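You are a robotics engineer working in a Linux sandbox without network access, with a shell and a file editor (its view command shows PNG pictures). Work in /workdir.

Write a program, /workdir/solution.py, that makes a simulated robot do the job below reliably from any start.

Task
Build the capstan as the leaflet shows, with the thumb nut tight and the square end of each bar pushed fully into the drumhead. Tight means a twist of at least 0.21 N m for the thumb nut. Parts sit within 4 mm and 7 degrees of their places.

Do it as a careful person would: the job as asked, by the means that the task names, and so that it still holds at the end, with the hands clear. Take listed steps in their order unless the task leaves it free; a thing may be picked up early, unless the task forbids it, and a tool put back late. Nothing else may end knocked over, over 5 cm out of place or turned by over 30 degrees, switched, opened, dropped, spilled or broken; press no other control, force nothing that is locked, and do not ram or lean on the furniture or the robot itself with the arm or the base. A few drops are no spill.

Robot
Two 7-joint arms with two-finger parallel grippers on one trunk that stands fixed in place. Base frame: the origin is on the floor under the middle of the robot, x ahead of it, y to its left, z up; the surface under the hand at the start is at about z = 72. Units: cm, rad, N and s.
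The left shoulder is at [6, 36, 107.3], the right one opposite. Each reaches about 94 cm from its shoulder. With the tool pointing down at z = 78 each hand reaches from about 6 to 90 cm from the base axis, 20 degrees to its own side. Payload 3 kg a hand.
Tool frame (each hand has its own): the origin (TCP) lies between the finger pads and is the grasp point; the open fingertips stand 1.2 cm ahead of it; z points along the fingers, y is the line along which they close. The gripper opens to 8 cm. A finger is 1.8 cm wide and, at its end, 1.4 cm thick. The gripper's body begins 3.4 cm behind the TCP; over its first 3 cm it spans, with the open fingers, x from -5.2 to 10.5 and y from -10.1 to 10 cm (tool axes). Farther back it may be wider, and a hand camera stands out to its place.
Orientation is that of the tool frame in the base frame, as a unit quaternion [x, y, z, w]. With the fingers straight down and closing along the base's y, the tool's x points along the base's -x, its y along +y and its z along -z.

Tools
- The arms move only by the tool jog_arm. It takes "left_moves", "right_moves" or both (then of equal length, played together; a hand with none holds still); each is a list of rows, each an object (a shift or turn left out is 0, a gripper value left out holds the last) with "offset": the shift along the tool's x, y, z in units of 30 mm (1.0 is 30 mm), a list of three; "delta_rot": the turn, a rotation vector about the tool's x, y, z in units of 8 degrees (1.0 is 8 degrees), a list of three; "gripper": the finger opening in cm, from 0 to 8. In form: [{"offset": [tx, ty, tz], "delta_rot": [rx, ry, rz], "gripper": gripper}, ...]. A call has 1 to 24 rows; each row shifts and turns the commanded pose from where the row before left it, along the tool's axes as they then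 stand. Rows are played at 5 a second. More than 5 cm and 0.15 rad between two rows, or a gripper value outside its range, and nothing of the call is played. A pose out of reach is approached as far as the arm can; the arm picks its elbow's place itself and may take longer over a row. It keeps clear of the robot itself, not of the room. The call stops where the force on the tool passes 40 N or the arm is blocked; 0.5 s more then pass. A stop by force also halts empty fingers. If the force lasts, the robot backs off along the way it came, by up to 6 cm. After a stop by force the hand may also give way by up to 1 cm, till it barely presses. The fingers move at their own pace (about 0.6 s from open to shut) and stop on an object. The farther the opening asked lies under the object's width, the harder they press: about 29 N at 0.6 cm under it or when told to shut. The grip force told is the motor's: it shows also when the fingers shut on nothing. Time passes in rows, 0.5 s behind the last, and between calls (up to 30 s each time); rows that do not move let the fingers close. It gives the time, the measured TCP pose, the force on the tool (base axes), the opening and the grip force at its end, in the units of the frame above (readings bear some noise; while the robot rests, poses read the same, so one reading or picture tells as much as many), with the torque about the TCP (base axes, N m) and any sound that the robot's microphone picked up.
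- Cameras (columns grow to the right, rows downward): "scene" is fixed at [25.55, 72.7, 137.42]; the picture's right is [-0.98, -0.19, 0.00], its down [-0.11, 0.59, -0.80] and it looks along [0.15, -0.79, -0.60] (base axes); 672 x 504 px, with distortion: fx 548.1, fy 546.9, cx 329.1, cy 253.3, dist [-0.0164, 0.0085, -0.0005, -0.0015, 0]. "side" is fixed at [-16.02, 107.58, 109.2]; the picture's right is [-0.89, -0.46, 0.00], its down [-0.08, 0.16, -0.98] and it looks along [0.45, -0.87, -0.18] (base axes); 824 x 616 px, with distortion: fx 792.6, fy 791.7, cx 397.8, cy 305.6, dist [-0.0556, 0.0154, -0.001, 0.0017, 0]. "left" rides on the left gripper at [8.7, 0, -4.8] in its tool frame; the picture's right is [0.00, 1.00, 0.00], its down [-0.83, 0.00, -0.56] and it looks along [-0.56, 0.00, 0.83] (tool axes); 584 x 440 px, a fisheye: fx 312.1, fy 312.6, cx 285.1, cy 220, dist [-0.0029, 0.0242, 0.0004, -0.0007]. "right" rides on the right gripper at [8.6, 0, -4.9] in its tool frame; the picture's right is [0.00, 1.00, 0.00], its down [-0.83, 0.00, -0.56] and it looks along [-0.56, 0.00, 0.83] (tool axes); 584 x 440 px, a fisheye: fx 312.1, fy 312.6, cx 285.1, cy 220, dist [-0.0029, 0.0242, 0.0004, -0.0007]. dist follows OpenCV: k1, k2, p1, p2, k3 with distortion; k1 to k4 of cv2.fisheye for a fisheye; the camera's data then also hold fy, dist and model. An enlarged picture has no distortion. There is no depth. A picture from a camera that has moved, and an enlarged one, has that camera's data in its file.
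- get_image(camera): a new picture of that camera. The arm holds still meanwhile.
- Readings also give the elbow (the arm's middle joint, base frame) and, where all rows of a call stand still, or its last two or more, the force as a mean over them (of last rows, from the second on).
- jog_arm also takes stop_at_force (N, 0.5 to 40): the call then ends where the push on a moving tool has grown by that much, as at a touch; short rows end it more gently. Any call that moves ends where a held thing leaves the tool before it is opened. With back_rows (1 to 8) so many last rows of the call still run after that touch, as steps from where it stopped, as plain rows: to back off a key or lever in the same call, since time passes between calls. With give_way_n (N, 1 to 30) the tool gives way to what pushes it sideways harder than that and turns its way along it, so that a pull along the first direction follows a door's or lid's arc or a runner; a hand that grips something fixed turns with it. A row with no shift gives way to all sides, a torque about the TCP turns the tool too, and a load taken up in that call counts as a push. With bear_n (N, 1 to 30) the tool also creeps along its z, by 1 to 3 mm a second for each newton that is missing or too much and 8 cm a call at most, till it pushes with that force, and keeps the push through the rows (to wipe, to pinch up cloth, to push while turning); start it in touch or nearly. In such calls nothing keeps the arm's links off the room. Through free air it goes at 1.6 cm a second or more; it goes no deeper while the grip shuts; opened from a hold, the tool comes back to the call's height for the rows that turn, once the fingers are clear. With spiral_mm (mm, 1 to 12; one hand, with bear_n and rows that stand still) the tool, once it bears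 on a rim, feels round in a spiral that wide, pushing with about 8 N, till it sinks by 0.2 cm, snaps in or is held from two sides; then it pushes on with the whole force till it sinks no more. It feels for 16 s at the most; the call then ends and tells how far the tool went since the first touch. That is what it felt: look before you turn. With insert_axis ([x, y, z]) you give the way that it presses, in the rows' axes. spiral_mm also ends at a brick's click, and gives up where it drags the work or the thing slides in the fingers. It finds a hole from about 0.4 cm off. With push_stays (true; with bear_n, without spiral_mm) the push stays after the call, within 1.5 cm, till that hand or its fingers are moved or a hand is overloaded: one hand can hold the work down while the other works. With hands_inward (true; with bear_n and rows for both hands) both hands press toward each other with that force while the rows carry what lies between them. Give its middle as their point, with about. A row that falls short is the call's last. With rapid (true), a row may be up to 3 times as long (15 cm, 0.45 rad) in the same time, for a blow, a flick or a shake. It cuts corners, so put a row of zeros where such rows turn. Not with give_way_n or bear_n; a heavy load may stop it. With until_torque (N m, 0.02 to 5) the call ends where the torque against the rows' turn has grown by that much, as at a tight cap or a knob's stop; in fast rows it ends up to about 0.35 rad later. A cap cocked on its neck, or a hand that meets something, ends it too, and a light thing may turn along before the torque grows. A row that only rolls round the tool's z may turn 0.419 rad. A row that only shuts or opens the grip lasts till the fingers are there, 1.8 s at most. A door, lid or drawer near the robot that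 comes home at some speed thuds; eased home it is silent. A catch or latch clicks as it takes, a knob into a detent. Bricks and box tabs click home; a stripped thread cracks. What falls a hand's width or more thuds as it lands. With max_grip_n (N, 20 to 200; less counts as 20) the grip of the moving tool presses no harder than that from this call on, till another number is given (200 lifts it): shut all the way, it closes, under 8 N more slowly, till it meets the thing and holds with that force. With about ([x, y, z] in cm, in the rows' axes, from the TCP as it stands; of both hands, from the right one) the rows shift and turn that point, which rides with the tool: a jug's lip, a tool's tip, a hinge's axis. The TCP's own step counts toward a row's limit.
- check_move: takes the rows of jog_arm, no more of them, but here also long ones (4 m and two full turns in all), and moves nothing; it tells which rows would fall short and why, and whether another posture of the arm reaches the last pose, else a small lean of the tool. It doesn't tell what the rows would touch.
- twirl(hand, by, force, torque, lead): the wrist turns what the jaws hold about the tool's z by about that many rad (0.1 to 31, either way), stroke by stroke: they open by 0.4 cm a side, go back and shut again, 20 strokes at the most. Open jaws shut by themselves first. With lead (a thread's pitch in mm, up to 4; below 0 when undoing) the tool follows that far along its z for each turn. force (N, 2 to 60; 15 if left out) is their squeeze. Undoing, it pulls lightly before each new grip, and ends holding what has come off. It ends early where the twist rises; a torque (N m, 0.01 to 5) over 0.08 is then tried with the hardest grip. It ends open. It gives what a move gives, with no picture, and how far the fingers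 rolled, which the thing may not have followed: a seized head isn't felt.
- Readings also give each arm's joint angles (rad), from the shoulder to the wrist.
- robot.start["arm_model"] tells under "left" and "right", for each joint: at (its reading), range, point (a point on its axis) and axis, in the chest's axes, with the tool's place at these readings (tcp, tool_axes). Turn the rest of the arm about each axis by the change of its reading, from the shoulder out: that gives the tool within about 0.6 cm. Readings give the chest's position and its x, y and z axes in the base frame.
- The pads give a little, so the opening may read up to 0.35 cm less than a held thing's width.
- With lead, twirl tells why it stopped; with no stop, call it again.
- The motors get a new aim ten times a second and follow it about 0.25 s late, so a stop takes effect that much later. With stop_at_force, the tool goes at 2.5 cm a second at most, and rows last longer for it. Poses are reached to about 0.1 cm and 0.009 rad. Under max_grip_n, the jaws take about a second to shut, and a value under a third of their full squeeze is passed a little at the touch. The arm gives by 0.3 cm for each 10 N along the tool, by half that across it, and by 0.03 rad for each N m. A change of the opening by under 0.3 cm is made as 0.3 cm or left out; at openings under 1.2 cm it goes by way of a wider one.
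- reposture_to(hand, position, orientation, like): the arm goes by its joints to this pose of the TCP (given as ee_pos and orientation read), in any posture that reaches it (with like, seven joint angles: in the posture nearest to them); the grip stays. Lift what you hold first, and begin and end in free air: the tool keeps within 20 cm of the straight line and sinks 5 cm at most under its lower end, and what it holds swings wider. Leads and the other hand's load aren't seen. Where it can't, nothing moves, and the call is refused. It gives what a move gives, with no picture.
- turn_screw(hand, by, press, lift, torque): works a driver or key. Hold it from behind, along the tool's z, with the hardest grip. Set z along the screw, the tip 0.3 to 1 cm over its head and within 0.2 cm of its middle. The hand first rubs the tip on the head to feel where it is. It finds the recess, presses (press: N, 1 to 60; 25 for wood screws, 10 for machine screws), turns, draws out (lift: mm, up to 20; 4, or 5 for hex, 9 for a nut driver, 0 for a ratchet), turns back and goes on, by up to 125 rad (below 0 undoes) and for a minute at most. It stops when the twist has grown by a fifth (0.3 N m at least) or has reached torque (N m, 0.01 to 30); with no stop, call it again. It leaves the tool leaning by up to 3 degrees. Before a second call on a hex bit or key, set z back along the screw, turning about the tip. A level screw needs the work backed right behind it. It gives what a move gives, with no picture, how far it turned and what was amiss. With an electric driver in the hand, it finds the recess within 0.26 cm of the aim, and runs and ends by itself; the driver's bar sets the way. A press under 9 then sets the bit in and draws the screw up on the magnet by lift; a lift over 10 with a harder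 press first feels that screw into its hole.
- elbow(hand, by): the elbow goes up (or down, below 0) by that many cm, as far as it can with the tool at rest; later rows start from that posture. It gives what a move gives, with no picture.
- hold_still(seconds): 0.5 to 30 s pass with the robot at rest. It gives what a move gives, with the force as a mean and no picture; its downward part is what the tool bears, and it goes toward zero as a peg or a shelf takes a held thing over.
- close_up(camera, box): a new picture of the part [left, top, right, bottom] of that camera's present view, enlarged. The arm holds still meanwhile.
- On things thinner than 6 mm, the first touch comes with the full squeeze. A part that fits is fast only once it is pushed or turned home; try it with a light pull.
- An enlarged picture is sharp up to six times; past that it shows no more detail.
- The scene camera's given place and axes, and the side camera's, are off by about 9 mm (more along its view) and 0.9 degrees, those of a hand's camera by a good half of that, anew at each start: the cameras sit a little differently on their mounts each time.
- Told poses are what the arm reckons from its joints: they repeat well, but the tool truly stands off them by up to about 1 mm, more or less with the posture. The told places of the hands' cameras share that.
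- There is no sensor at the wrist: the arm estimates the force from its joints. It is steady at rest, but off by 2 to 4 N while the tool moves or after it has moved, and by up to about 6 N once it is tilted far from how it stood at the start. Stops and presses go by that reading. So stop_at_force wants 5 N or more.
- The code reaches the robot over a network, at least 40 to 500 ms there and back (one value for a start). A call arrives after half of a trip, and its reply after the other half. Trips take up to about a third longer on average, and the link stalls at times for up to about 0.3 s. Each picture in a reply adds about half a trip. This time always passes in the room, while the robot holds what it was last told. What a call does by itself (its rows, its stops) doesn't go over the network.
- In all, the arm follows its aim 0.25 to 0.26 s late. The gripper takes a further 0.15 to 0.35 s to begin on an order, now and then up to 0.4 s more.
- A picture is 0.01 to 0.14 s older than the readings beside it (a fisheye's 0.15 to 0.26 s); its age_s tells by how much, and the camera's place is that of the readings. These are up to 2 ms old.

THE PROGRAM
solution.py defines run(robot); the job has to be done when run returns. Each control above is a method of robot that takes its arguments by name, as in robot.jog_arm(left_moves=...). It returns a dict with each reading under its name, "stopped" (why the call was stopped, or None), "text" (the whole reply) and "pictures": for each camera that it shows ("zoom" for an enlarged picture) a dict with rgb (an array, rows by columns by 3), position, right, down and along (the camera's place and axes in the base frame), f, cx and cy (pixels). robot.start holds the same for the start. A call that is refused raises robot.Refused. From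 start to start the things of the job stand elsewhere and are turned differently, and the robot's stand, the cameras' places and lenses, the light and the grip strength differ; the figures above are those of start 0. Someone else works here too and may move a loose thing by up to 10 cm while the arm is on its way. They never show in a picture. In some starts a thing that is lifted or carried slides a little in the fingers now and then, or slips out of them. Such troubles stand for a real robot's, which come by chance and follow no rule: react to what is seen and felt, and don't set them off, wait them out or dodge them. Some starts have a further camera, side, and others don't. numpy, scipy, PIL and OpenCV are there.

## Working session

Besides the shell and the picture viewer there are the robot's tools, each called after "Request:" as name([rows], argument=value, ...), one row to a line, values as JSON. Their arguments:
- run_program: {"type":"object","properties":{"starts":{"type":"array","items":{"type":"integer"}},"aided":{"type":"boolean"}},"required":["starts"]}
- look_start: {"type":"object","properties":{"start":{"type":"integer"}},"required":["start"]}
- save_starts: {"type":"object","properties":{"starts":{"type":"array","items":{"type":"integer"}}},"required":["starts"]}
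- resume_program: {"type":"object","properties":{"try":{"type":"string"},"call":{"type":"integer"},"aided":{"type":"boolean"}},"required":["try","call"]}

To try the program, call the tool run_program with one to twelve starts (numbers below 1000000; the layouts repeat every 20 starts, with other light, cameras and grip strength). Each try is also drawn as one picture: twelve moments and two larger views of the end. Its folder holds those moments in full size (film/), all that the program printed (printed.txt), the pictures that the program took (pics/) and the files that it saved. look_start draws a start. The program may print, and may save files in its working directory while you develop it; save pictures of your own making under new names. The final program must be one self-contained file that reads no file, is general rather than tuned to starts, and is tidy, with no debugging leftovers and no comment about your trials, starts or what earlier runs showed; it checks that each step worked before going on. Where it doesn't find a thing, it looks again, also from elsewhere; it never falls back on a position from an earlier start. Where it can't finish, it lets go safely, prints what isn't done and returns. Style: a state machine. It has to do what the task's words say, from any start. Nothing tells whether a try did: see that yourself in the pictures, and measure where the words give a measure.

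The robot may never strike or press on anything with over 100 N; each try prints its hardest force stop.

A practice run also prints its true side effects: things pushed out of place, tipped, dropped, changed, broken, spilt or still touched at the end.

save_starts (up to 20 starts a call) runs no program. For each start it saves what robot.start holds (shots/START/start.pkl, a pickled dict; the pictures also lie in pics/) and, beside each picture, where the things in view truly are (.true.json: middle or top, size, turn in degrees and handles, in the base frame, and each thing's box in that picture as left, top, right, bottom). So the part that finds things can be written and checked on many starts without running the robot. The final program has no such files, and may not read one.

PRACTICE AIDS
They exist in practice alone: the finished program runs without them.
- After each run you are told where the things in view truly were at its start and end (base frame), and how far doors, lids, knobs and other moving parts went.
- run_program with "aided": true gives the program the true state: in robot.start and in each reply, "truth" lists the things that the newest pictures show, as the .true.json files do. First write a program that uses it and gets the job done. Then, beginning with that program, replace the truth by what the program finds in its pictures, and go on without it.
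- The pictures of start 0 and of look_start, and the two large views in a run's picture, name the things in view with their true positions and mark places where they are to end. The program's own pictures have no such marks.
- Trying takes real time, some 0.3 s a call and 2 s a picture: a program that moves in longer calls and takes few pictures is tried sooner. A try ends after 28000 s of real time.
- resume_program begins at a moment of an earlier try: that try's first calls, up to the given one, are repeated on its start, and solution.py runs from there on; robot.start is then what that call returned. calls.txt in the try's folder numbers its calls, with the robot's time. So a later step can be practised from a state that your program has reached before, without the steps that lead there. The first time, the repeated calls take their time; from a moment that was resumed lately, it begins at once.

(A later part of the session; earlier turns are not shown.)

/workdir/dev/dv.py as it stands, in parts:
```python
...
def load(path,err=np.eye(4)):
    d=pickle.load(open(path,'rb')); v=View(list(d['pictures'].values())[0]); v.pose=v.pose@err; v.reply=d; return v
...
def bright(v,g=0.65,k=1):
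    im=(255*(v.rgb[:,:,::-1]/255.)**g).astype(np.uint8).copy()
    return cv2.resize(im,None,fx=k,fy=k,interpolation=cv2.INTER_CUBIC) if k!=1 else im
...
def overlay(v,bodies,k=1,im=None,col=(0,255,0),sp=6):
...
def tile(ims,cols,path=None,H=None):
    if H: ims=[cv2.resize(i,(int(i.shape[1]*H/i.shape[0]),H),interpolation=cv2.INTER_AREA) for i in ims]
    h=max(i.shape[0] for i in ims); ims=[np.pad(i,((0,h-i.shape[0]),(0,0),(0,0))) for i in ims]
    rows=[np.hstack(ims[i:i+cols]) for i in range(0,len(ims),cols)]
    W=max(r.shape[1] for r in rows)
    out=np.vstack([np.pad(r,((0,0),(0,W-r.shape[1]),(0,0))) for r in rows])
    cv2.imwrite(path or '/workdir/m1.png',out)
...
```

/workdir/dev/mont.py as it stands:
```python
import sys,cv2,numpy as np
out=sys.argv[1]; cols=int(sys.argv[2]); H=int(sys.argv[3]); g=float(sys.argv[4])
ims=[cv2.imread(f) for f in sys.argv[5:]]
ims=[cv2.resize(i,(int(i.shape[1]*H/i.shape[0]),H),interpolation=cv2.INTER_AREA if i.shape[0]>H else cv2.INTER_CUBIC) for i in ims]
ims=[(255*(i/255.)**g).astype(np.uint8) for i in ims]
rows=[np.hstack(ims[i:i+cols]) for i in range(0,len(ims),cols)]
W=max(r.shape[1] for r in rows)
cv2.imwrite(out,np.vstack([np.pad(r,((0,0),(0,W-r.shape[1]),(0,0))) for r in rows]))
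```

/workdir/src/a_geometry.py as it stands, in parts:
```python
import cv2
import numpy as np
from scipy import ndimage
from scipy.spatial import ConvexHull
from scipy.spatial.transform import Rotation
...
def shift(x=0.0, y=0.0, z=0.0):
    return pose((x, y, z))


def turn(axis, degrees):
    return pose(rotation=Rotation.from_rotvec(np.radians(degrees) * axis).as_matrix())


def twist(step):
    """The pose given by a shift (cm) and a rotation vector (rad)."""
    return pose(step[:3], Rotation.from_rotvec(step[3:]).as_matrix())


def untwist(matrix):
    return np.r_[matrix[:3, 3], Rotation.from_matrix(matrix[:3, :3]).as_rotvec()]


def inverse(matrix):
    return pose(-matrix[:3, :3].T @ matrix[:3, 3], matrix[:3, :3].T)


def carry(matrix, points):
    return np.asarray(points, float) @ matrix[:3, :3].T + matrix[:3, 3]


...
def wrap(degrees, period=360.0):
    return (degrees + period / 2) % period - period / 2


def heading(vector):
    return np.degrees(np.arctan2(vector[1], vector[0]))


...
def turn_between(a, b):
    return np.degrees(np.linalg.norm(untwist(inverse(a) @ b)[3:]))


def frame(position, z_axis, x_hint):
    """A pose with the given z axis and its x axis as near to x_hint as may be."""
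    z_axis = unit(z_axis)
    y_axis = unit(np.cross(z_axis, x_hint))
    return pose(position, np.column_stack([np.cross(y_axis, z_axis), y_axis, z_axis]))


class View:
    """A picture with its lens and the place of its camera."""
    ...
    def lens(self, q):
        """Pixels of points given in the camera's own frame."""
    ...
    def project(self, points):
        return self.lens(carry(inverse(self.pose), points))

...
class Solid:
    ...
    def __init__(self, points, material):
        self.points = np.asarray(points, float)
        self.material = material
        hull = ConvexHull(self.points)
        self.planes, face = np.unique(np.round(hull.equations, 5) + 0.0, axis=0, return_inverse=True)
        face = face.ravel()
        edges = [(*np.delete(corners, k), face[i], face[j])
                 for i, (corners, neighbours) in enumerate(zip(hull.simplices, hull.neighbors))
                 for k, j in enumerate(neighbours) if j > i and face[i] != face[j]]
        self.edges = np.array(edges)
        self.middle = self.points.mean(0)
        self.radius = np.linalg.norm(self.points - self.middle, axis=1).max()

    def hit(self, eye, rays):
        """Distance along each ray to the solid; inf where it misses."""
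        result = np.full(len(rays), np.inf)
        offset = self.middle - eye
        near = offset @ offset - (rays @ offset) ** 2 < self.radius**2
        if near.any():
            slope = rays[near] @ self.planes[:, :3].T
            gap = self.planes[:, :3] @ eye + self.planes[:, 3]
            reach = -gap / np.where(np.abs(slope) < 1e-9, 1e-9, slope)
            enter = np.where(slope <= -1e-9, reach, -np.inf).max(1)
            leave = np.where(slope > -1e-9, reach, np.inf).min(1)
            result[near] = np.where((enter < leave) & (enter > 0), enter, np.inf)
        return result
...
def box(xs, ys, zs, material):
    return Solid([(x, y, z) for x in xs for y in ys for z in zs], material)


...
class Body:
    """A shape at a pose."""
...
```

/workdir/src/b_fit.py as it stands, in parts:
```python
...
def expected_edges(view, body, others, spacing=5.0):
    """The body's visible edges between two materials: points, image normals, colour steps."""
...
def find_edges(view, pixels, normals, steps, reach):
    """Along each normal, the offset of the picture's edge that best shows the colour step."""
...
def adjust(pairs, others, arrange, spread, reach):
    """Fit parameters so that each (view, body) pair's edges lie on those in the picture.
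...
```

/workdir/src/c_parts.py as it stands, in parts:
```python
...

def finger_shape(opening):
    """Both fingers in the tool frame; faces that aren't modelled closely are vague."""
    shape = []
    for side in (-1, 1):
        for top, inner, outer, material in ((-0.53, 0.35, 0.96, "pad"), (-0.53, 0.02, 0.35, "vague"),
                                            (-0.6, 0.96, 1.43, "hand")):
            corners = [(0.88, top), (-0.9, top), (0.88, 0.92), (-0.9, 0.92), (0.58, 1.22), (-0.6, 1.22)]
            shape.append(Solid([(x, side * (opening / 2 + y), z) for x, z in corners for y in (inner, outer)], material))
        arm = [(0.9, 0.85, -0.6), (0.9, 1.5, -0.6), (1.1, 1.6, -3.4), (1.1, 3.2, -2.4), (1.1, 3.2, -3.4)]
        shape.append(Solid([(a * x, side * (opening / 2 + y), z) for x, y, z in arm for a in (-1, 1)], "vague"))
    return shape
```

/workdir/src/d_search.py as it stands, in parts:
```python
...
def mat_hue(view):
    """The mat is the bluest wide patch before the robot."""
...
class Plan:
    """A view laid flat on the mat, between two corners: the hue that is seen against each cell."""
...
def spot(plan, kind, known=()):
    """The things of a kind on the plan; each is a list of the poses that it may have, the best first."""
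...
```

```bash
cd /workdir; cat > src/e_hand.py <<'E'


# ----------------------------------------------------------------------------
# The hands
# ----------------------------------------------------------------------------

DOWN = np.diag([-1.0, 1.0, -1.0, 1.0])


class Trouble(Exception):
    """A step did not go as planned."""


def stance(position, yaw, tilt=0.0):
    """A tool pose with the fingers down; its camera stands out opposite to yaw and rises with tilt."""
    return pose(position) @ turn(Z, yaw) @ turn(Y, tilt) @ DOWN


def stance_angles(tool):
    """Yaw, roll and tilt of a tool pose, in degrees."""
    return Rotation.from_matrix((tool @ DOWN)[:3, :3]).as_euler("ZXY", degrees=True)


class Hand:
    """One arm with its gripper and its camera."""

    def __init__(self, robot, readings, side):
        self.robot, self.readings, self.side = robot, readings, side
        self.sign = 1 if side == "left" else -1
        self.aim = self.pose
        self.lens = View(robot.start["pictures"][side])
        self.mount = inverse(self.pose) @ self.lens.pose
        self.white = None

    def reading(self, name):
        return np.array(self.readings[f"{self.side}_{name}"], float)

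    @property
    def pose(self):
        return pose(self.reading("ee_pos"), Rotation.from_quat(self.reading("orientation")).as_matrix())

    @property
    def opening(self):
        return float(self.reading("grip_width"))

    @property
    def fingers(self):
        return Body(finger_shape(max(self.opening, 0.1)), self.pose)

    def bearing(self, tool):
        return heading(tool[:3, 3] - (6.0, 36.0 * self.sign, 0.0))

    def wrist_yaw(self, tool):
        """The tool's yaw, counted within the turn that the wrist can make there."""
        middle = self.bearing(tool) - 45 * self.sign
        return middle + wrap(stance_angles(tool)[0] - middle)

    def path(self, goals, step):
        """Poses from the present aim through the goals, no further apart than one row may be."""
        poses = [self.aim]
        angles = stance_angles(self.aim)
        rough = self.bearing(self.aim) + self.sign * np.degrees(self.reading("joint angles")[6])
        angles[0] = rough + wrap(angles[0] - rough)
        for goal in goals:
            change = wrap(stance_angles(goal) - angles)
            if abs(change[0]) > 25:
                change[0] = self.wrist_yaw(goal) - angles[0]
            start, way = poses[-1][:3, 3], goal[:3, 3] - poses[-1][:3, 3]
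            swing = np.hypot(change[0], change[2]) + abs(change[1])
            count = int(np.ceil(max(np.linalg.norm(way) / step, swing / min(8.2, 6 * step), 1e-3)))
            for share in np.arange(1, count + 1) / count:
                rotation = Rotation.from_euler("ZXY", angles + share * change, degrees=True).as_matrix()
                poses.append(pose(start + share * way, rotation) @ DOWN)
            angles = angles + change
        return poses

    @staticmethod
    def rows(poses):
        steps = [untwist(inverse(a) @ b) for a, b in zip(poses, poses[1:])]
        return [{"offset": (s[:3] / 3).tolist(), "delta_rot": (np.degrees(s[3:]) / 8).tolist()} for s in steps]

    def call(self, control, **arguments):
        """Use a control that moves this hand; tells why it stopped early, if it did."""
        reply = getattr(self.robot, control)(**arguments)
        self.readings.update(reply)
        return reply["stopped"]

    def play(self, poses, grip=None, **options):
        """Lead the tool through the poses; tells why it stopped early, if it did."""
        rows = self.rows(poses)
        if grip is not None:
            rows[0]["gripper"] = float(grip)
        stopped = None
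        for first in range(0, len(rows), 24):
            stopped = stopped or self.call("jog_arm", **{f"{self.side}_moves": rows[first:first + 24]}, **options)
        miss = untwist(inverse(poses[-1]) @ self.pose)
        if stopped or options.keys() - {"stop_at_force", "max_grip_n"} or np.linalg.norm(miss[:3]) > 0.6:
            self.aim = self.pose
        else:
            self.aim = poses[-1] @ twist(0.25 * miss)
        return stopped

    def go(self, *goals, step=4.5, grip=None):
        """Move through free air."""
        poses = self.path(goals, step)
        stopped = self.play(poses + poses[-1:], grip)
        if stopped:
            raise Trouble(f"the {self.side} hand was stopped: {stopped}")
        miss = np.linalg.norm((self.pose - goals[-1])[:3, 3])
        if miss > 1.0 or turn_between(self.pose, goals[-1]) > 4:
            raise Trouble(f"the {self.side} hand falls short of its goal")

    def feel(self, goal, force, step=0.5):
        """Move until the goal is reached or the push has grown by force; true at a touch."""
        return bool(self.play(self.path([goal], step), stop_at_force=force))

    def grip(self, opening, **options):
        return self.play([self.aim] * 3, opening, **options)

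    def camera_stance(self, point, yaw, tilt, distance):
        """The tool pose from which the camera has the point in its middle at that distance."""
        tool = stance((0, 0, 0), yaw, tilt)
        return pose(point - carry(tool @ self.mount, distance * Z)) @ tool

    def look(self, points=None):
        """A picture from the hand's camera, enlarged to just show the points if there are any."""
        if points is None:
            picture = self.robot.get_image(camera=self.side)["pictures"][self.side]
        else:
            pixels = self.lens.lens(carry(inverse(self.pose @ self.mount), points))
            size = np.array([self.lens.width, self.lens.height]) - 1
            low, high = np.clip(pixels.min(0), 0, size), np.clip(pixels.max(0), 0, size)
            half = np.clip(np.max(high - low) / 2 + 8, 40, size / 2)
            middle = np.clip((low + high) / 2, half, size - half)
            window = [int(value) for value in (*(middle - half), *(middle + half))]
            picture = self.robot.close_up(camera=self.side, box=window)["pictures"]["zoom"]
        view = View(picture)
        view.tool, view.fingers = self.pose, self.fingers
        view.pose = view.tool @ self.mount
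        if self.white is None:
            self.white = mat_hue(view)
        view.white = self.white
        return view
E
cat > dev/hooks.py <<'E'

# ---- development hooks ----
import pickle as _pk, time as _time
np.set_printoptions(precision=2, suppress=True, linewidth=200)
_N=[0]
_look=Hand.look
def _look2(self,points=None):
    v=_look(self,points); _N[0]+=1; v.n=_N[0]
    d={k:x for k,x in v.__dict__.items() if k not in('smooth','rgb','fingers')}; d['opening']=self.opening; d['side']=self.side; d['t']=self.readings['t']
    d['png']=cv2.imencode('.png',v.rgb.astype(np.uint8))[1]
    _pk.dump(d,open(f'v{v.n:03d}.pkl','wb')); print(f'  look v{v.n:03d}',self.side,'wide' if points is None else 'zoom'); return v
Hand.look=_look2
_call=Hand.call
_C=[0]
def _call2(self,control,**a):
    r=_call(self,control,**a); R=self.readings; s=self.side
    rows=a.get(s+'_moves',[]); opt={k:x for k,x in a.items() if 'moves' not in k}
    print(f"    t{R['t']} {s[0]} {control[:5]} {len(rows)} {opt if opt else ''} p{self.pose[:3,3]} a{stance_angles(self.pose).round(1)} F{self.reading('ft_force').round(0)} M{self.reading('moment')} w{self.opening} j7 {np.degrees(self.reading('joint angles')[6]):.0f}", r or '')
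    txt=R.get('text','')
    if control!='jog_arm' or r or 'sound' in txt or 'spiral_mm' in a or 'bear_n' in a:
        print('      TEXT',' | '.join(l for l in txt.split('\n') if not l.startswith(('left_','right_','chest','t:')))[:600])
    return r
Hand.call=_call2
_fit=fit
def _dots(im,px,col):
    for u in px:
        if np.all(np.abs(u)<1e4): cv2.circle(im,(int(u[0]*8),int(u[1]*8)),5,col,-1,cv2.LINE_AA,3)
_F=[]
def fit(views,body,others,spread,reach,pivot=None,**k):
    p0=body.pose; r=_fit(views,body,others,spread,reach,pivot,**k)
    name=next((n for n,s in globals().items() if s is body.shape),'?')
    _F.append((name,[getattr(v,'n',0) for v in views],p0,body.pose,r))
    _pk.dump(_F,open('fits.pkl','wb'))
    d=untwist(inverse(p0)@body.pose)
    print(f'  fit#{len(_F)-1} {name} {[getattr(v,"n",0) for v in views]} share {r:.2f} at {body.position} d {d[:3]} {np.degrees(d[3:]).round(1)}')
    return r
E
cat > dev/build.sh <<'E'
#!/bin/sh
# usage: build.sh [extra files]
cd /workdir; cat src/[a-y]_*.py "$@" > solution.py; python3 -c "import ast;ast.parse(open('/workdir/solution.py').read())"; wc -l solution.py
E
chmod +x dev/build.sh
cat >> dev/dv.py <<'E'
def lv(run,n):
    r=glob.glob(f'/workdir/runs/{run}*')[0]; d=pickle.load(open(f'{r}/v{n:03d}.pkl','rb'))
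    v=View.__new__(View); v.__dict__.update(d); v.rgb=cv2.imdecode(d['png'],1).astype(np.float32); v.smooth=cv2.GaussianBlur(v.rgb,(0,0),0.8)
    v.fingers=Body(finger_shape(max(d['opening'],.1)),v.tool); return v
def fits(run): return pickle.load(open(glob.glob(f'/workdir/runs/{run}*')[0]+'/fits.pkl','rb'))
def show(run,ns,cols=3,H=440,path=None,raw=False,g=0.65):
    try: F=fits(run)
    except Exception: F=[]
    ims=[]
    for n in ns:
        v=lv(run,n); im=bright(v,g); best={}
        for name,vs,p0,p1,r in F:
            key=(name,tuple(np.round(p1[:2,3]/2.5)))
            if n in vs and name!='?' and r>=best.get(key,(0,))[0]: best[key]=(r,Body(globals()[name],p1))
        if not raw:
            for r,b in best.values(): overlay(v,[b],im=im,sp=9,col=(0,255,0) if r>.55 else (0,0,255))
        cv2.putText(im,str(n),(5,25),0,0.8,(255,255,255),2); ims.append(im)
    tile(ims,cols,path,H)
E
cat > dev/x1.py <<'E'
def run(robot):
    R=dict(robot.start); L,Rr=Hand(robot,R,'left'),Hand(robot,R,'right')
    B=np.array([t['centre'] for t in robot.start['truth'] if t['name']=='capstan barrel'][0]); B[2]=76
    for h in (L,Rr):
        h.go(stance((52,17*h.sign,106),0,30)); h.look()
    for h,o in ((L,Rr),(Rr,L)):
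        o.go(stance((42,42*o.sign,102),0,0))
        for yaw,tilt in [(0,30),(0,-5),(80*h.sign,-5),(80*h.sign,25),(-80*h.sign,25),(-80*h.sign,-5)]:
            h.go(h.camera_stance(B,yaw,tilt,23)); h.look(Body(BARREL,shift(B[0],B[1],72.9)).points)
        h.look()
        for a in (30,90,150,210,270,330):
            g=shift(B[0],B[1],72.9)@turn(Z,a)@shift(1.83,0,1.6)@stance((1.17,0,5.7),180,-10)
            ps=h.path([shift(z=10)@g,g],4.5); ps=ps[:-1:max(1,len(ps)//8)]+ps[-1:]
            r=robot.check_move(**{h.side+'_moves':h.rows(ps)}); print(h.side,a,h.wrist_yaw(g),{k:v for k,v in r.items() if k not in('truth','text')},r['text'])
E
dev/build.sh dev/hooks.py dev/x1.py
```

```text
755 solution.py
```

Request:
run_program(starts=[4,19,9], aided=true)

```text
start 4: the program ran to its end; ended at 46 s after 44 calls; force stops 0; side effects: none; picture: runs/008_start4/film.png
truly, at the start (base frame, cm): capstan whelp middle [55.5, 18.5, 75.8], turned -90.0 degrees; capstan whelp middle [55.5, 24.0, 75.8], turned -90.0 degrees; capstan whelp middle [49.5, 18.5, 75.8], turned -90.0 degrees; capstan whelp middle [49.5, 24.0, 75.8], turned -90.0 degrees; capstan whelp middle [43.5, 18.5, 75.8], turned -90.0 degrees; capstan whelp middle [43.5, 24.0, 75.8], turned -90.0 degrees; drumhead middle [28.9, 3.1, 74.5], turned -72.0 degrees; capstan bar middle [56.5, -24.0, 74.1], turned -90.0 degrees; capstan bar middle [52.3, -24.0, 74.1], turned -90.0 degrees; capstan bar middle [48.1, -24.0, 74.1], turned -90.0 degrees; capstan bar middle [43.9, -24.0, 74.1], turned -90.0 degrees; capstan bar middle [39.7, -24.0, 74.1], turned -90.0 degrees; capstan bar middle [35.5, -24.0, 74.1], turned -90.0 degrees; thumb nut middle [42.4, 10.5, 73.8], turned 167.0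 degrees; capstan barrel middle [49.0, 0.0, 78.7], turned -90.0 degrees; capstan leaflet middle [75.6, -8.2, 85.3], turned -90.0 degrees
truly, at the end (base frame, cm): capstan whelp middle [55.5, 18.5, 75.8], turned -90.0 degrees; capstan whelp middle [55.5, 24.0, 75.8], turned -90.0 degrees; capstan whelp middle [49.5, 18.5, 75.8], turned -90.0 degrees; capstan whelp middle [49.5, 24.0, 75.8], turned -90.0 degrees; capstan whelp middle [43.5, 18.5, 75.8], turned -90.0 degrees; capstan whelp middle [43.5, 24.0, 75.8], turned -90.0 degrees; drumhead middle [28.9, 3.1, 74.5], turned -72.0 degrees; capstan bar middle [56.5, -24.0, 74.1], turned -90.0 degrees; capstan bar middle [52.3, -24.0, 74.1], turned -90.0 degrees; capstan bar middle [48.1, -24.0, 74.1], turned -90.0 degrees; capstan bar middle [43.9, -24.0, 74.1], turned -90.0 degrees; capstan bar middle [39.7, -24.0, 74.1], turned -90.0 degrees; capstan bar middle [35.5, -24.0, 74.1], turned -90.0 degrees; thumb nut middle [42.4, 10.5, 73.8], turned 167.0 degrees; capstan barrel middle [49.0, 0.0, 78.7], turned -90.0 degrees; capstan board middle [46.0, 0.0, 72.9], turned -90.0 degrees
p[49.4  -2.1  90.53] a[-80.1  -0.1  25.1] F[-2.  2.  0.] M[-0.02 -0.19  0.  ] w7.99 j7 -29 
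  look v007 left zoom
    t22.7 l jog_a 5  p[48.03  5.36 89.64] a[-79.7   0.   -5. ] F[-1. -1.  1.] M[ 0.16 -0.1   0.08] w7.99 j7 -50 
  look v008 left zoom
  look v009 left wide
left 30 -150.0 {'stopped': None, 'every row is in reach': '', 'pictures': {}} every row is in reach
left 90 -90.0 {'stopped': None, 'every row is in reach': '', 'pictures': {}} every row is in reach
left 150 -30.0 {'stopped': None, 'every row is in reach': '', 'pictures': {}} every row is in reach
left 210 29.999999999999986 {'stopped': None, 'every row is in reach': '', 'pictures': {}} every row is in reach
left 270 89.99999999999999 {'stopped': None, 'every row is in reach': '', 'pictures': {}} every row is in reach
left 330 -210.00000000000003 {'stopped': None, 'every row is in reach': '', 'pictures': {}} every row is in reach
    t27.2 l jog_a 11  p[ 41.93  41.98 101.99] a[-0.  -0.1 -0.1] F[-2. -1. -0.] M[ 0.02 -0.16  0.  ] w7.99 j7 -1 
    t30.2 r jog_a 11  p[52.38  0.11 90.4 ] a[-0.1 -0.3 29.9] F[-1.  2.  0.] M[-0.15 -0.08 -0.13] w7.99 j7 32 
  look v010 right zoom
    t32.4 r jog_a 6  p[43.45  0.05 89.66] a[-0.1  0.1 -5.2] F[-1.  1.  1.] M[ 0.09 -0.09  0.05] w7.99 j7 54 
  look v011 right zoom
    t35.7 r jog_a 11  p[48.18  5.49 89.76] a[-80.1  -0.   -5.1] F[-0.  0.  0.] M[ 0.04 -0.09 -0.09] w7.99 j7 119 
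  look v012 right zoom
    t37.7 r jog_a 5  p[49.5  -2.02 90.66] a[-80.    0.2  25.1] F[-2.  3.  0.] M[-0.27 -0.22 -0.15] w7.99 j7 74 
  look v013 right zoom
    t42.8 r jog_a 21  p[49.33  2.03 90.62] a[79.9 -0.1 24.9] F[2. 0. 0.] M[ 0.08  0.16 -0.05] w7.99 j7 -29 
  look v014 right zoom
    t44.7 r jog_a 5  p[47.99 -5.43 89.68] a[80.1 -0.  -5.2] F[-2.  2.  1.] M[-0.06 -0.07  0.05] w7.99 j7 -51 
  look v015 right zoom
  look v016 right wide
right 30 210.00000000000003 {'stopped': None, 'every row is in reach': '', 'pictures': {}} every row is in reach
right 90 -89.99999999999999 {'stopped': None, 'every row is in reach': '', 'pictures': {}} every row is in reach
right 150 -30.0 {'stopped': None, 'every row is in reach': '', 'pictures': {}} every row is in reach
right 210 30.0 {'stopped': None, 'every row is in reach': '', 'pictures': {}} every row is in reach
right 270 89.99999999999997 {'stopped': None, 'every row is in reach': '', 'pictures': {}} every row is in reach
right 330 149.99999999999997 {'stopped': None, 'every row is in reach': '', 'pictures': {}} every row is in reach

start 19: the program crashed; ended at 9 s after 6 calls; force stops 0; side effects: none; picture: runs/008_start19/film.png
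truly, at the start (base frame, cm): capstan whelp middle [75.5, 18.5, 75.8], turned -90.0 degrees; capstan whelp middle [75.5, 24.0, 75.8], turned -90.0 degrees; capstan whelp middle [69.5, 18.5, 75.8], turned -90.0 degrees; capstan whelp middle [69.5, 24.0, 75.8], turned -90.0 degrees; capstan whelp middle [63.5, 18.5, 75.8], turned -90.0 degrees; capstan whelp middle [63.5, 24.0, 75.8], turned -90.0 degrees; drumhead middle [48.5, -0.6, 74.4], turned -150.0 degrees; capstan bar middle [76.5, -24.0, 74.1], turned -90.0 degrees; capstan bar middle [72.3, -24.0, 74.1], turned -90.0 degrees; capstan bar middle [68.1, -24.0, 74.1], turned -90.0 degrees; capstan bar middle [63.9, -24.0, 74.1], turned -90.0 degrees; capstan bar middle [59.7, -24.0, 74.1], turned -90.0 degrees; capstan bar middle [55.5, -24.0, 74.1], turned -90.0 degrees; thumb nut middle [47.9, 21.9, 72.9], turned 153.0 degrees; capstan barrel middle [69.0, 0.0, 78.7], turned -90.0 degrees; capstan board middle [66.0, 0.0, 72.9], turned -90.0 degrees
truly, at the end (base frame, cm): capstan whelp middle [75.5, 18.5, 75.8], turned -90.0 degrees; capstan whelp middle [75.5, 24.0, 75.8], turned -90.0 degrees; capstan whelp middle [69.5, 18.5, 75.8], turned -90.0 degrees; capstan whelp middle [69.5, 24.0, 75.8], turned -90.0 degrees; capstan whelp middle [63.5, 18.5, 75.8], turned -90.0 degrees; capstan whelp middle [63.5, 24.0, 75.8], turned -90.0 degrees; drumhead middle [48.5, -0.6, 74.4], turned -150.0 degrees; capstan bar middle [76.5, -24.0, 74.1], turned -90.0 degrees; capstan bar middle [72.3, -24.0, 74.1], turned -90.0 degrees; capstan bar middle [68.1, -24.0, 74.1], turned -90.0 degrees; capstan bar middle [63.9, -24.0, 74.1], turned -90.0 degrees; capstan bar middle [59.7, -24.0, 74.1], turned -90.0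 degrees; capstan bar middle [55.5, -24.0, 74.1], turned -90.0 degrees; thumb nut middle [47.9, 21.9, 72.9], turned 153.0 degrees; capstan barrel middle [69.0, 0.0, 78.7], turned -90.0 degrees; capstan board middle [66.0, 0.0, 72.9], turned -90.0 degrees
    t1.7 l jog_a 5  p[ 51.97  16.99 106.01] a[-0.2 -0.2 30. ] F[1. 2. 1.] M[-0.23  0.17  0.12] w8.0 j7 17 
  look v001 left wide
    t3.7 r jog_a 5  p[ 51.97 -16.97 105.99] a[-0.1 -0.  29.8] F[ 2. -2.  0.] M[ 0.15 -0.03 -0.02] w8.0 j7 18 
  look v002 right wide
    t6.5 r jog_a 8  p[ 41.93 -42.   101.96] a[-0.2  0.1 -0.2] F[ 0. -3.  0.] M[ 0.2  -0.02  0.06] w8.0 j7 -6 
    t8.6 l jog_a 8  p[68.04  3.61 93.62] a[-0.2 -0.2 30. ] F[0. 0. 2.] M[-0.17 -0.11  0.16] w8.0 j7 27 
Traceback (most recent call last):
  File "solution.py", line 750, in run
    h.go(h.camera_stance(B,yaw,tilt,23)); h.look(Body(BARREL,shift(B[0],B[1],72.9)).points)
    ~~~~^^^^^^^^^^^^^^^^^^^^^^^^^^^^^^^^
  File "solution.py", line 673, in go
    raise Trouble(f"the {self.side} hand falls short of its goal")
<run_path>.Trouble: the left hand falls short of its goal

start 9: the program crashed; ended at 9 s after 6 calls; force stops 0; side effects: none; picture: runs/008_start9/film.png
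truly, at the start (base frame, cm): capstan whelp middle [65.5, 8.5, 75.8], turned -90.0 degrees; capstan whelp middle [65.5, 14.0, 75.8], turned -90.0 degrees; capstan whelp middle [59.5, 8.5, 75.8], turned -90.0 degrees; capstan whelp middle [59.5, 14.0, 75.8], turned -90.0 degrees; capstan whelp middle [53.5, 8.5, 75.8], turned -90.0 degrees; capstan whelp middle [53.5, 14.0, 75.8], turned -90.0 degrees; drumhead middle [44.1, -18.8, 74.5], turned 97.0 degrees; capstan bar middle [66.5, -34.0, 74.1], turned -90.0 degrees; capstan bar middle [62.3, -34.0, 74.1], turned -90.0 degrees; capstan bar middle [58.1, -34.0, 74.1], turned -90.0 degrees; capstan bar middle [53.9, -34.0, 74.1], turned -90.0 degrees; capstan bar middle [49.7, -34.0, 74.1], turned -90.0 degrees; capstan bar middle [45.5, -34.0, 74.1], turned -90.0 degrees; thumb nut middle [38.3, -1.6, 73.2], turned 122.0 degrees; capstan barrel middle [59.0, -10.0, 78.7], turned -90.0 degrees; capstan leaflet middle [85.4, -17.6, 85.3], turned -90.0 degrees
truly, at the end (base frame, cm): capstan whelp middle [65.5, 8.5, 75.8], turned -90.0 degrees; capstan whelp middle [65.5, 14.0, 75.8], turned -90.0 degrees; capstan whelp middle [59.5, 8.5, 75.8], turned -90.0 degrees; capstan whelp middle [59.5, 14.0, 75.8], turned -90.0 degrees; capstan whelp middle [53.5, 8.5, 75.8], turned -90.0 degrees; capstan whelp middle [53.5, 14.0, 75.8], turned -90.0 degrees; drumhead middle [44.1, -18.8, 74.5], turned 97.0 degrees; capstan bar middle [66.5, -34.0, 74.1], turned -90.0 degrees; capstan bar middle [62.3, -34.0, 74.1], turned -90.0 degrees; capstan bar middle [58.1, -34.0, 74.1], turned -90.0 degrees; capstan bar middle [53.9, -34.0, 74.1], turned -90.0 degrees; capstan bar middle [49.7, -34.0, 74.1], turned -90.0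 degrees; capstan bar middle [45.5, -34.0, 74.1], turned -90.0 degrees; thumb nut middle [38.3, -1.6, 73.2], turned 122.0 degrees; capstan barrel middle [59.0, -10.0, 78.7], turned -90.0 degrees; capstan board middle [56.0, -10.0, 72.9], turned -90.0 degrees
    t1.6 l jog_a 5  p[ 52.01  16.96 106.  ] a[ 0.  -0.1 29.9] F[1. 0. 0.] M[-0.06  0.14  0.17] w8.0 j7 17 
  look v001 left wide
    t3.7 r jog_a 6  p[ 51.99 -17.03 105.98] a[-0.   0.1 30. ] F[ 1. -1.  1.] M[-0.14  0.06 -0.15] w8.0 j7 18 
  look v002 right wide
    t6.2 r jog_a 8  p[ 41.91 -42.04 101.96] a[-0.1  0.1 -0.2] F[ 1. -1. -1.] M[ 0.1   0.19 -0.05] w8.0 j7 -6 
    t8.8 l jog_a 9  p[61.73 -8.64 91.1 ] a[-0.  0. 30.] F[0. 1. 0.] M[-0.19  0.16  0.08] w8.0 j7 37 
Traceback (most recent call last):
  File "solution.py", line 750, in run
    h.go(h.camera_stance(B,yaw,tilt,23)); h.look(Body(BARREL,shift(B[0],B[1],72.9)).points)
    ~~~~^^^^^^^^^^^^^^^^^^^^^^^^^^^^^^^^
  File "solution.py", line 673, in go
    raise Trouble(f"the {self.side} hand falls short of its goal")
<run_path>.Trouble: the left hand falls short of its goal
```

```bash
cd /workdir/dev; python3 - <<'E'
from dv import *
d=pickle.load(open('../shots/0/start.pkl','rb'))
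for s in ('left','right'):
    m=d['arm_model'][s]
    print(s,{k:v for k,v in m.items() if k!='joints'})
    for j in m.get('joints',[]): print(j)
print([k for k in d])
E
```

```text
left {'at': [0.13003, 0.06754, 0.09721, 2.04151, -0.00785, 1.03358, 0.23108], 'range': [[-2.86234, 2.86234], [-1.72788, 1.72788], [-2.86234, 2.86234], [0.10472, 3.03687], [-2.86234, 2.86234], [-0.57596, 3.12414], [-3.64774, 2.07694]], 'point': [[6.0, 36.0, 0.0], [6.0, 36.0, 0.0], [8.12, 35.72, 31.53], [16.14, 33.87, 30.97], [52.37, 25.42, 18.38], [52.37, 25.42, 18.38], [60.92, 23.4, 7.67]], 'axis': [[0.0, 0.0, -1.0], [0.1296, 0.9916, 0.0], [-0.067, 0.0088, -0.9977], [0.225, 0.9743, -0.0066], [-0.8359, 0.1965, 0.5124], [0.2289, 0.9735, 0.0001], [0.0007, -0.0003, 1.0]], 'slides': [False, False, False, False, False, False, False], 'tcp': [60.92, 23.41, -2.33], 'tool_axes': [[-1.0, -0.0001, 0.0007], [-0.0001, 1.0, 0.0003], [-0.0007, 0.0003, -1.0]]}
right {'at': [0.12339, -0.22864, 0.12514, 2.3082, 0.03211, 1.06046, 0.22934], 'range': [[-2.86234, 2.86234], [-1.72788, 1.72788], [-2.86234, 2.86234], [0.10472, 3.03687], [-2.86234, 2.86234], [-0.57596, 3.12414], [-3.64774, 2.07694]], 'point': [[6.0, -36.0, 0.0], [6.0, -36.0, 0.0], [-1.11, -36.88, 30.78], [6.68, -34.88, 32.63], [43.17, -26.08, 21.07], [43.17, -26.08, 21.07], [51.74, -24.08, 10.37]], 'axis': [[0.0, 0.0, 1.0], [-0.1231, 0.9924, 0.0], [-0.2249, -0.0279, 0.974], [-0.2427, 0.9697, -0.0283], [0.8497, 0.1985, -0.4884], [-0.2276, 0.9738, -0.0002], [0.0001, -0.0002, -1.0]], 'slides': [False, False, False, False, False, False, False], 'tcp': [51.74, -24.08, 0.37], 'tool_axes': [[-1.0, -0.0003, -0.0001], [-0.0003, 1.0, -0.0002], [0.0001, -0.0002, -1.0]]}
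['stopped', 'text', 't', 'left_ee_pos', 'left_orientation', 'left_ft_force', 'left_moment', 'left_grip_width', 'left_gripper_force', 'left_joint angles', 'left_elbow', 'right_ee_pos', 'right_orientation', 'right_ft_force', 'right_moment', 'right_grip_width', 'right_gripper_force', 'right_joint angles', 'right_elbow', 'chest position', 'chest axes', 'pictures', 'arm_model']
```

```bash
cd /workdir; python3 - <<'E'
p='src/e_hand.py'; s=open(p).read()
s=s.replace('''    def bearing(self, tool):
        return heading(tool[:3, 3] - (6.0, 36.0 * self.sign, 0.0))
''','''    def bearing(self, tool):
        return heading(tool[:3, 3] - self.shoulder)

    def stretch(self, tool):
        """The least distance from shoulder to wrist for a tool pose; the straight arm has 71.9."""
        x, y, z = carry(inverse(tool), self.shoulder)
        return np.hypot(np.hypot(x, y) - 8.8, z + 20.7)
''')
s=s.replace('''        self.aim = self.pose
        self.lens''','''        self.shoulder = np.array([6.0, 36.0 * self.sign, 107.3])
        self.aim = self.pose
        self.lens''')
open(p,'w').write(s)
E
cat > dev/t13.py <<'E'
from dv import *
import time
run='008_start4'
vs=[lv(run,1),lv(run,2)]
ims=[]
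for v in vs:
    plan=Plan(v,(24,-50),(85,50)); t0=time.time()
    th=spot(plan,BARRELS); print([g[0].position for g in th],time.time()-t0)
    b=th[0][0]; print(fit([v],b,[],[1,1,.3,0,0,5],1.5),b.position,heading(b.pose[:3,0]))
    pal=np.array([(120,80,40),(150,150,150),(140,200,240),(40,120,220),(0,0,200),(80,230,230),(0,255,0)],np.uint8)
    ims.append(pal[plan.hues]*plan.seen[...,None])
for idx,f in ((range(3,9),9),(range(10,16),16)):
    V=[lv(run,i) for i in idx]; F=lv(run,f)
    M0=inverse(V[0].tool)@V[0].pose
    for usef in (0,1):
      for q in (0,90):
        B0=shift(*b.position)@turn(Z,heading(b.pose[:3,0])+q); B=Body(BARREL,B0); fing=Body(F.fingers.shape,F.tool); out={}
        def arrange(x):
            out['M']=M0@twist(x[:6]); B.pose=B0@twist(x[6:12]); fing.pose=F.tool@twist(x[12:]); out['x']=x
            for v in V+[F]: v.pose=v.tool@out['M']
        sp=[.5,.5,.5,.01,.01,.01,.7,.7,.5,.002,.002,.03,.03,.03,.03,.005,.005,.01]
        t0=time.time(); s=adjust([(v,B) for v in V],[],arrange,sp,1.5)
        if usef:
            M0b,B0b=M0,B0; M0,B0=out['M'],B.pose
            s=adjust([(v,B) for v in V]+[(F,fing)],[],arrange,sp,0.25); M0=M0b
        print(usef,q,round(s,3),out['M'][:3,3],B.position,heading(B.pose[:3,0]).round(2),out['x'][12:],round(time.time()-t0,1))
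        for v in V: 
            bb=Body(BARREL,B.pose); r=fit([v],bb,[],[.2,.2,.2,.4,.4,.4],.2); print('   ',round(r,2),bb.position-B.position,end='') if usef and q==90 else 0
        print() if usef and q==90 else 0
    ims.append(overlay(F,[fing,B],sp=4))
tile(ims,4,H=500)
E
cd dev; python3 t13.py
```

```text
[array([25.867, 45.065, 72.9  ]), array([48.653, -0.048, 72.9  ])] 0.2727165222167969
0.0 [25.799 45.126 72.905] 48.00949021790291
[array([49.593, -0.992, 72.9  ])] 0.34020423889160156
0.6388888888888888 [49.255 -1.039 72.788] 0.19377710648500573
0 0 0.762 [ 9.002  0.667 -6.013] [49.013 -0.005 73.045] 0.24 [0. 0. 0. 0. 0. 0.] 0.8
0 90 0.823 [ 9.011  0.69  -6.   ] [49.013 -0.005 73.042] 90.18 [0. 0. 0. 0. 0. 0.] 0.7
1 0 0.764 [ 9.001  0.692 -6.014] [49.013 -0.006 73.046] 0.23 [ 0.002 -0.014 -0.     0.    -0.     0.003] 1.1
1 90 0.822 [ 9.014  0.7   -5.997] [49.014 -0.006 73.042] 90.18 [ 0.003 -0.013 -0.     0.     0.     0.003] 1.2
    0.95 [ 0.013 -0.003  0.003]    0.85 [-0.007  0.008  0.009]    0.81 [0.003 0.008 0.002]    0.96 [-0.008 -0.008 -0.004]    0.95 [-0.008  0.004 -0.014]    0.83 [-0.085 -0.021 -0.02 ]
0 0 0.767 [ 9.65  -0.059 -5.333] [48.997  0.035 72.885] -0.0 [0. 0. 0. 0. 0. 0.] 1.0
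0 90 0.853 [ 9.659 -0.053 -5.331] [49.001  0.033 72.89 ] 89.98 [0. 0. 0. 0. 0. 0.] 1.0
1 0 0.752 [ 9.653 -0.061 -5.327] [48.996  0.036 72.883] -0.01 [-0.004 -0.007  0.001 -0.    -0.     0.001] 1.4
1 90 0.838 [ 9.66  -0.061 -5.327] [48.999  0.035 72.887] 90.0 [-0.003 -0.008  0.001 -0.    -0.     0.001] 1.4
    0.96 [0.    0.006 0.007]    0.82 [-0.003  0.005 -0.015]    0.83 [ 0.019 -0.017 -0.013]    0.95 [-0.013 -0.007  0.001]    0.94 [ 0.002 -0.047 -0.024]    0.83 [ 0.017  0.001 -0.004]
```

View /workdir/m1.png

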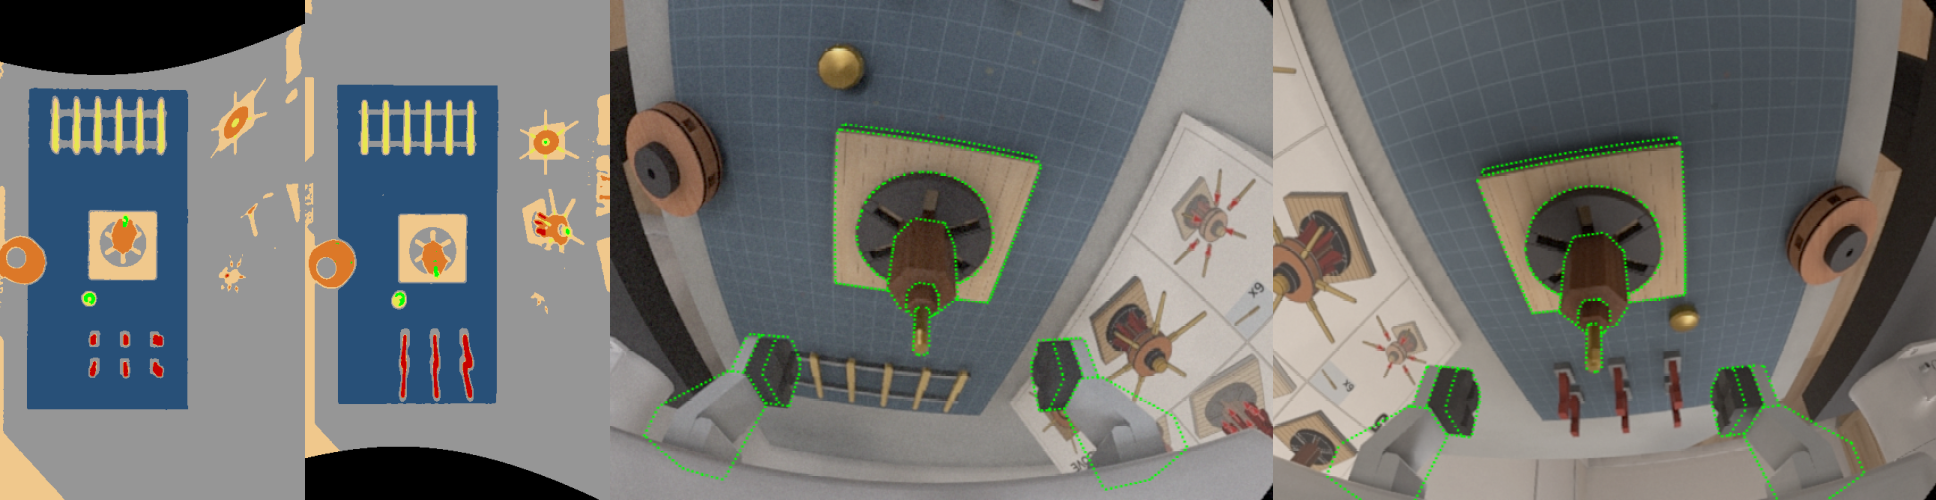

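```bash
cd /workdir; python3 - <<'E'
p='src/a_geometry.py'; s=open(p).read()
s=s.replace('''        self.radius = np.linalg.norm(self.points - self.middle, axis=1).max()

''','''        self.radius = np.linalg.norm(self.points - self.middle, axis=1).max()

    @cached_property
    def wire(self):
        """Points along the edges, about half a centimetre apart."""
        ends = self.points[self.edges[:, :2]]
        points = np.concatenate([np.linspace(a, b, int(2 * np.linalg.norm(b - a)) + 2) for a, b in ends])
        return points[np.unique(np.round(points / 0.3), axis=0, return_index=True)[1]]

    def distance(self, points):
        """Roughly how far the nearest of the points is outside the solid; below 0 inside."""
        return np.min(np.max(points @ self.planes[:, :3].T + self.planes[:, 3], axis=1))

''',1)
s=s.replace("import cv2\n","from enum import Enum, auto\nfrom functools import cached_property, lru_cache\n\nimport cv2\n",1)
s=s.replace("from scipy.spatial import","from scipy.optimize import linear_sum_assignment\nfrom scipy.spatial import",1)
s+='''

def clearance(body, others, enough=1.0):
    """The least gap between the body and the others, if it is under enough."""
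    least = enough
    for other in others:
        there = inverse(other.pose) @ body.pose
        for own in body.shape:
            middle = carry(there, own.middle)
            for solid in other.shape:
                if solid.distance(middle[None]) < own.radius + least:
                    least = min(least, solid.distance(carry(there, own.wire)),
                                own.distance(carry(inverse(there), solid.wire)))
    return least
'''
open(p,'w').write(s)

p='src/b_fit.py'; s=open(p).read()
s+='''

def agreement(views, body, others):
    """The share of the body's edges that the pictures show just where they should be."""
    found = []
    for view in views:
        points, normals, steps = expected_edges(view, body, others)
        if len(points):
            offset, good = find_edges(view, view.project(carry(body.pose, points)), normals, steps, 4.0)
            found.append(good & (np.abs(offset) < 2.5))
    return np.concatenate(found).mean() if found else 0.0
'''
open(p,'w').write(s)

p='src/c_parts.py'; s=open(p).read()
s=s.replace('''

def finger_shape(opening):''','''RAILS = [box((x - 0.35, x + 0.35), (-2.1, 2.1), (-1.2, -0.4), "holder") for x in (2.0, 8.4)]

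# The gripper behind its fingers, with the camera on its stick, in the tool frame.
PALM = [box((-2.0, 2.0), (-10.1, 10.1), (-12.0, -3.4), "vague"), box((-5.3, 7.0), (-3.5, 3.5), (-16.0, -4.5), "vague")]
CAMERA = box((-2.0, 2.0), (-2.0, 2.0), (-3.0, 0.6), "vague")


@lru_cache(None)
def finger_shape(opening):''')
open(p,'w').write(s)

p='src/e_hand.py'; s=open(p).read()
s=s.replace('''        return Body(finger_shape(max(self.opening, 0.1)), self.pose)
''','''        return Body(finger_shape(round(max(self.opening, 0.1), 1)), self.pose)

    def room(self, tool, opening, obstacles):
        """The least gap that the gripper and its camera would leave at a pose."""
        return min(clearance(Body(finger_shape(round(opening, 1)) + PALM, tool), obstacles),
                   clearance(Body([CAMERA], tool @ self.mount), obstacles))
''')
s=s.replace('''    def feel(self''','''    def travel(self, goal, level, grip=None):
        """Rise to a safe level, go across and come down to the goal."""
        here = self.aim
        corners = [shift(z=level - tool[2, 3]) @ tool for tool in (here, goal) if tool[2, 3] < level]
        self.go(*corners, goal, grip=grip)

    def feel(self''')
open(p,'w').write(s)
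E
python3 dev/mont.py m1.png 3 440 0.6 runs/002_start0/whelps_side_zoom.png runs/005_start0/whelp_flat_zoom.png runs/005_start0/drum_side_zoom.png runs/006_start0/bar_side_zoom.png runs/006_start0/bar_heldf_right.png runs/005_start0/drum_heldf_right.png; ls runs/004_start0/hand*png
```

```text
runs/004_start0/hand0_zoom.png
runs/004_start0/hand1_zoom.png
```

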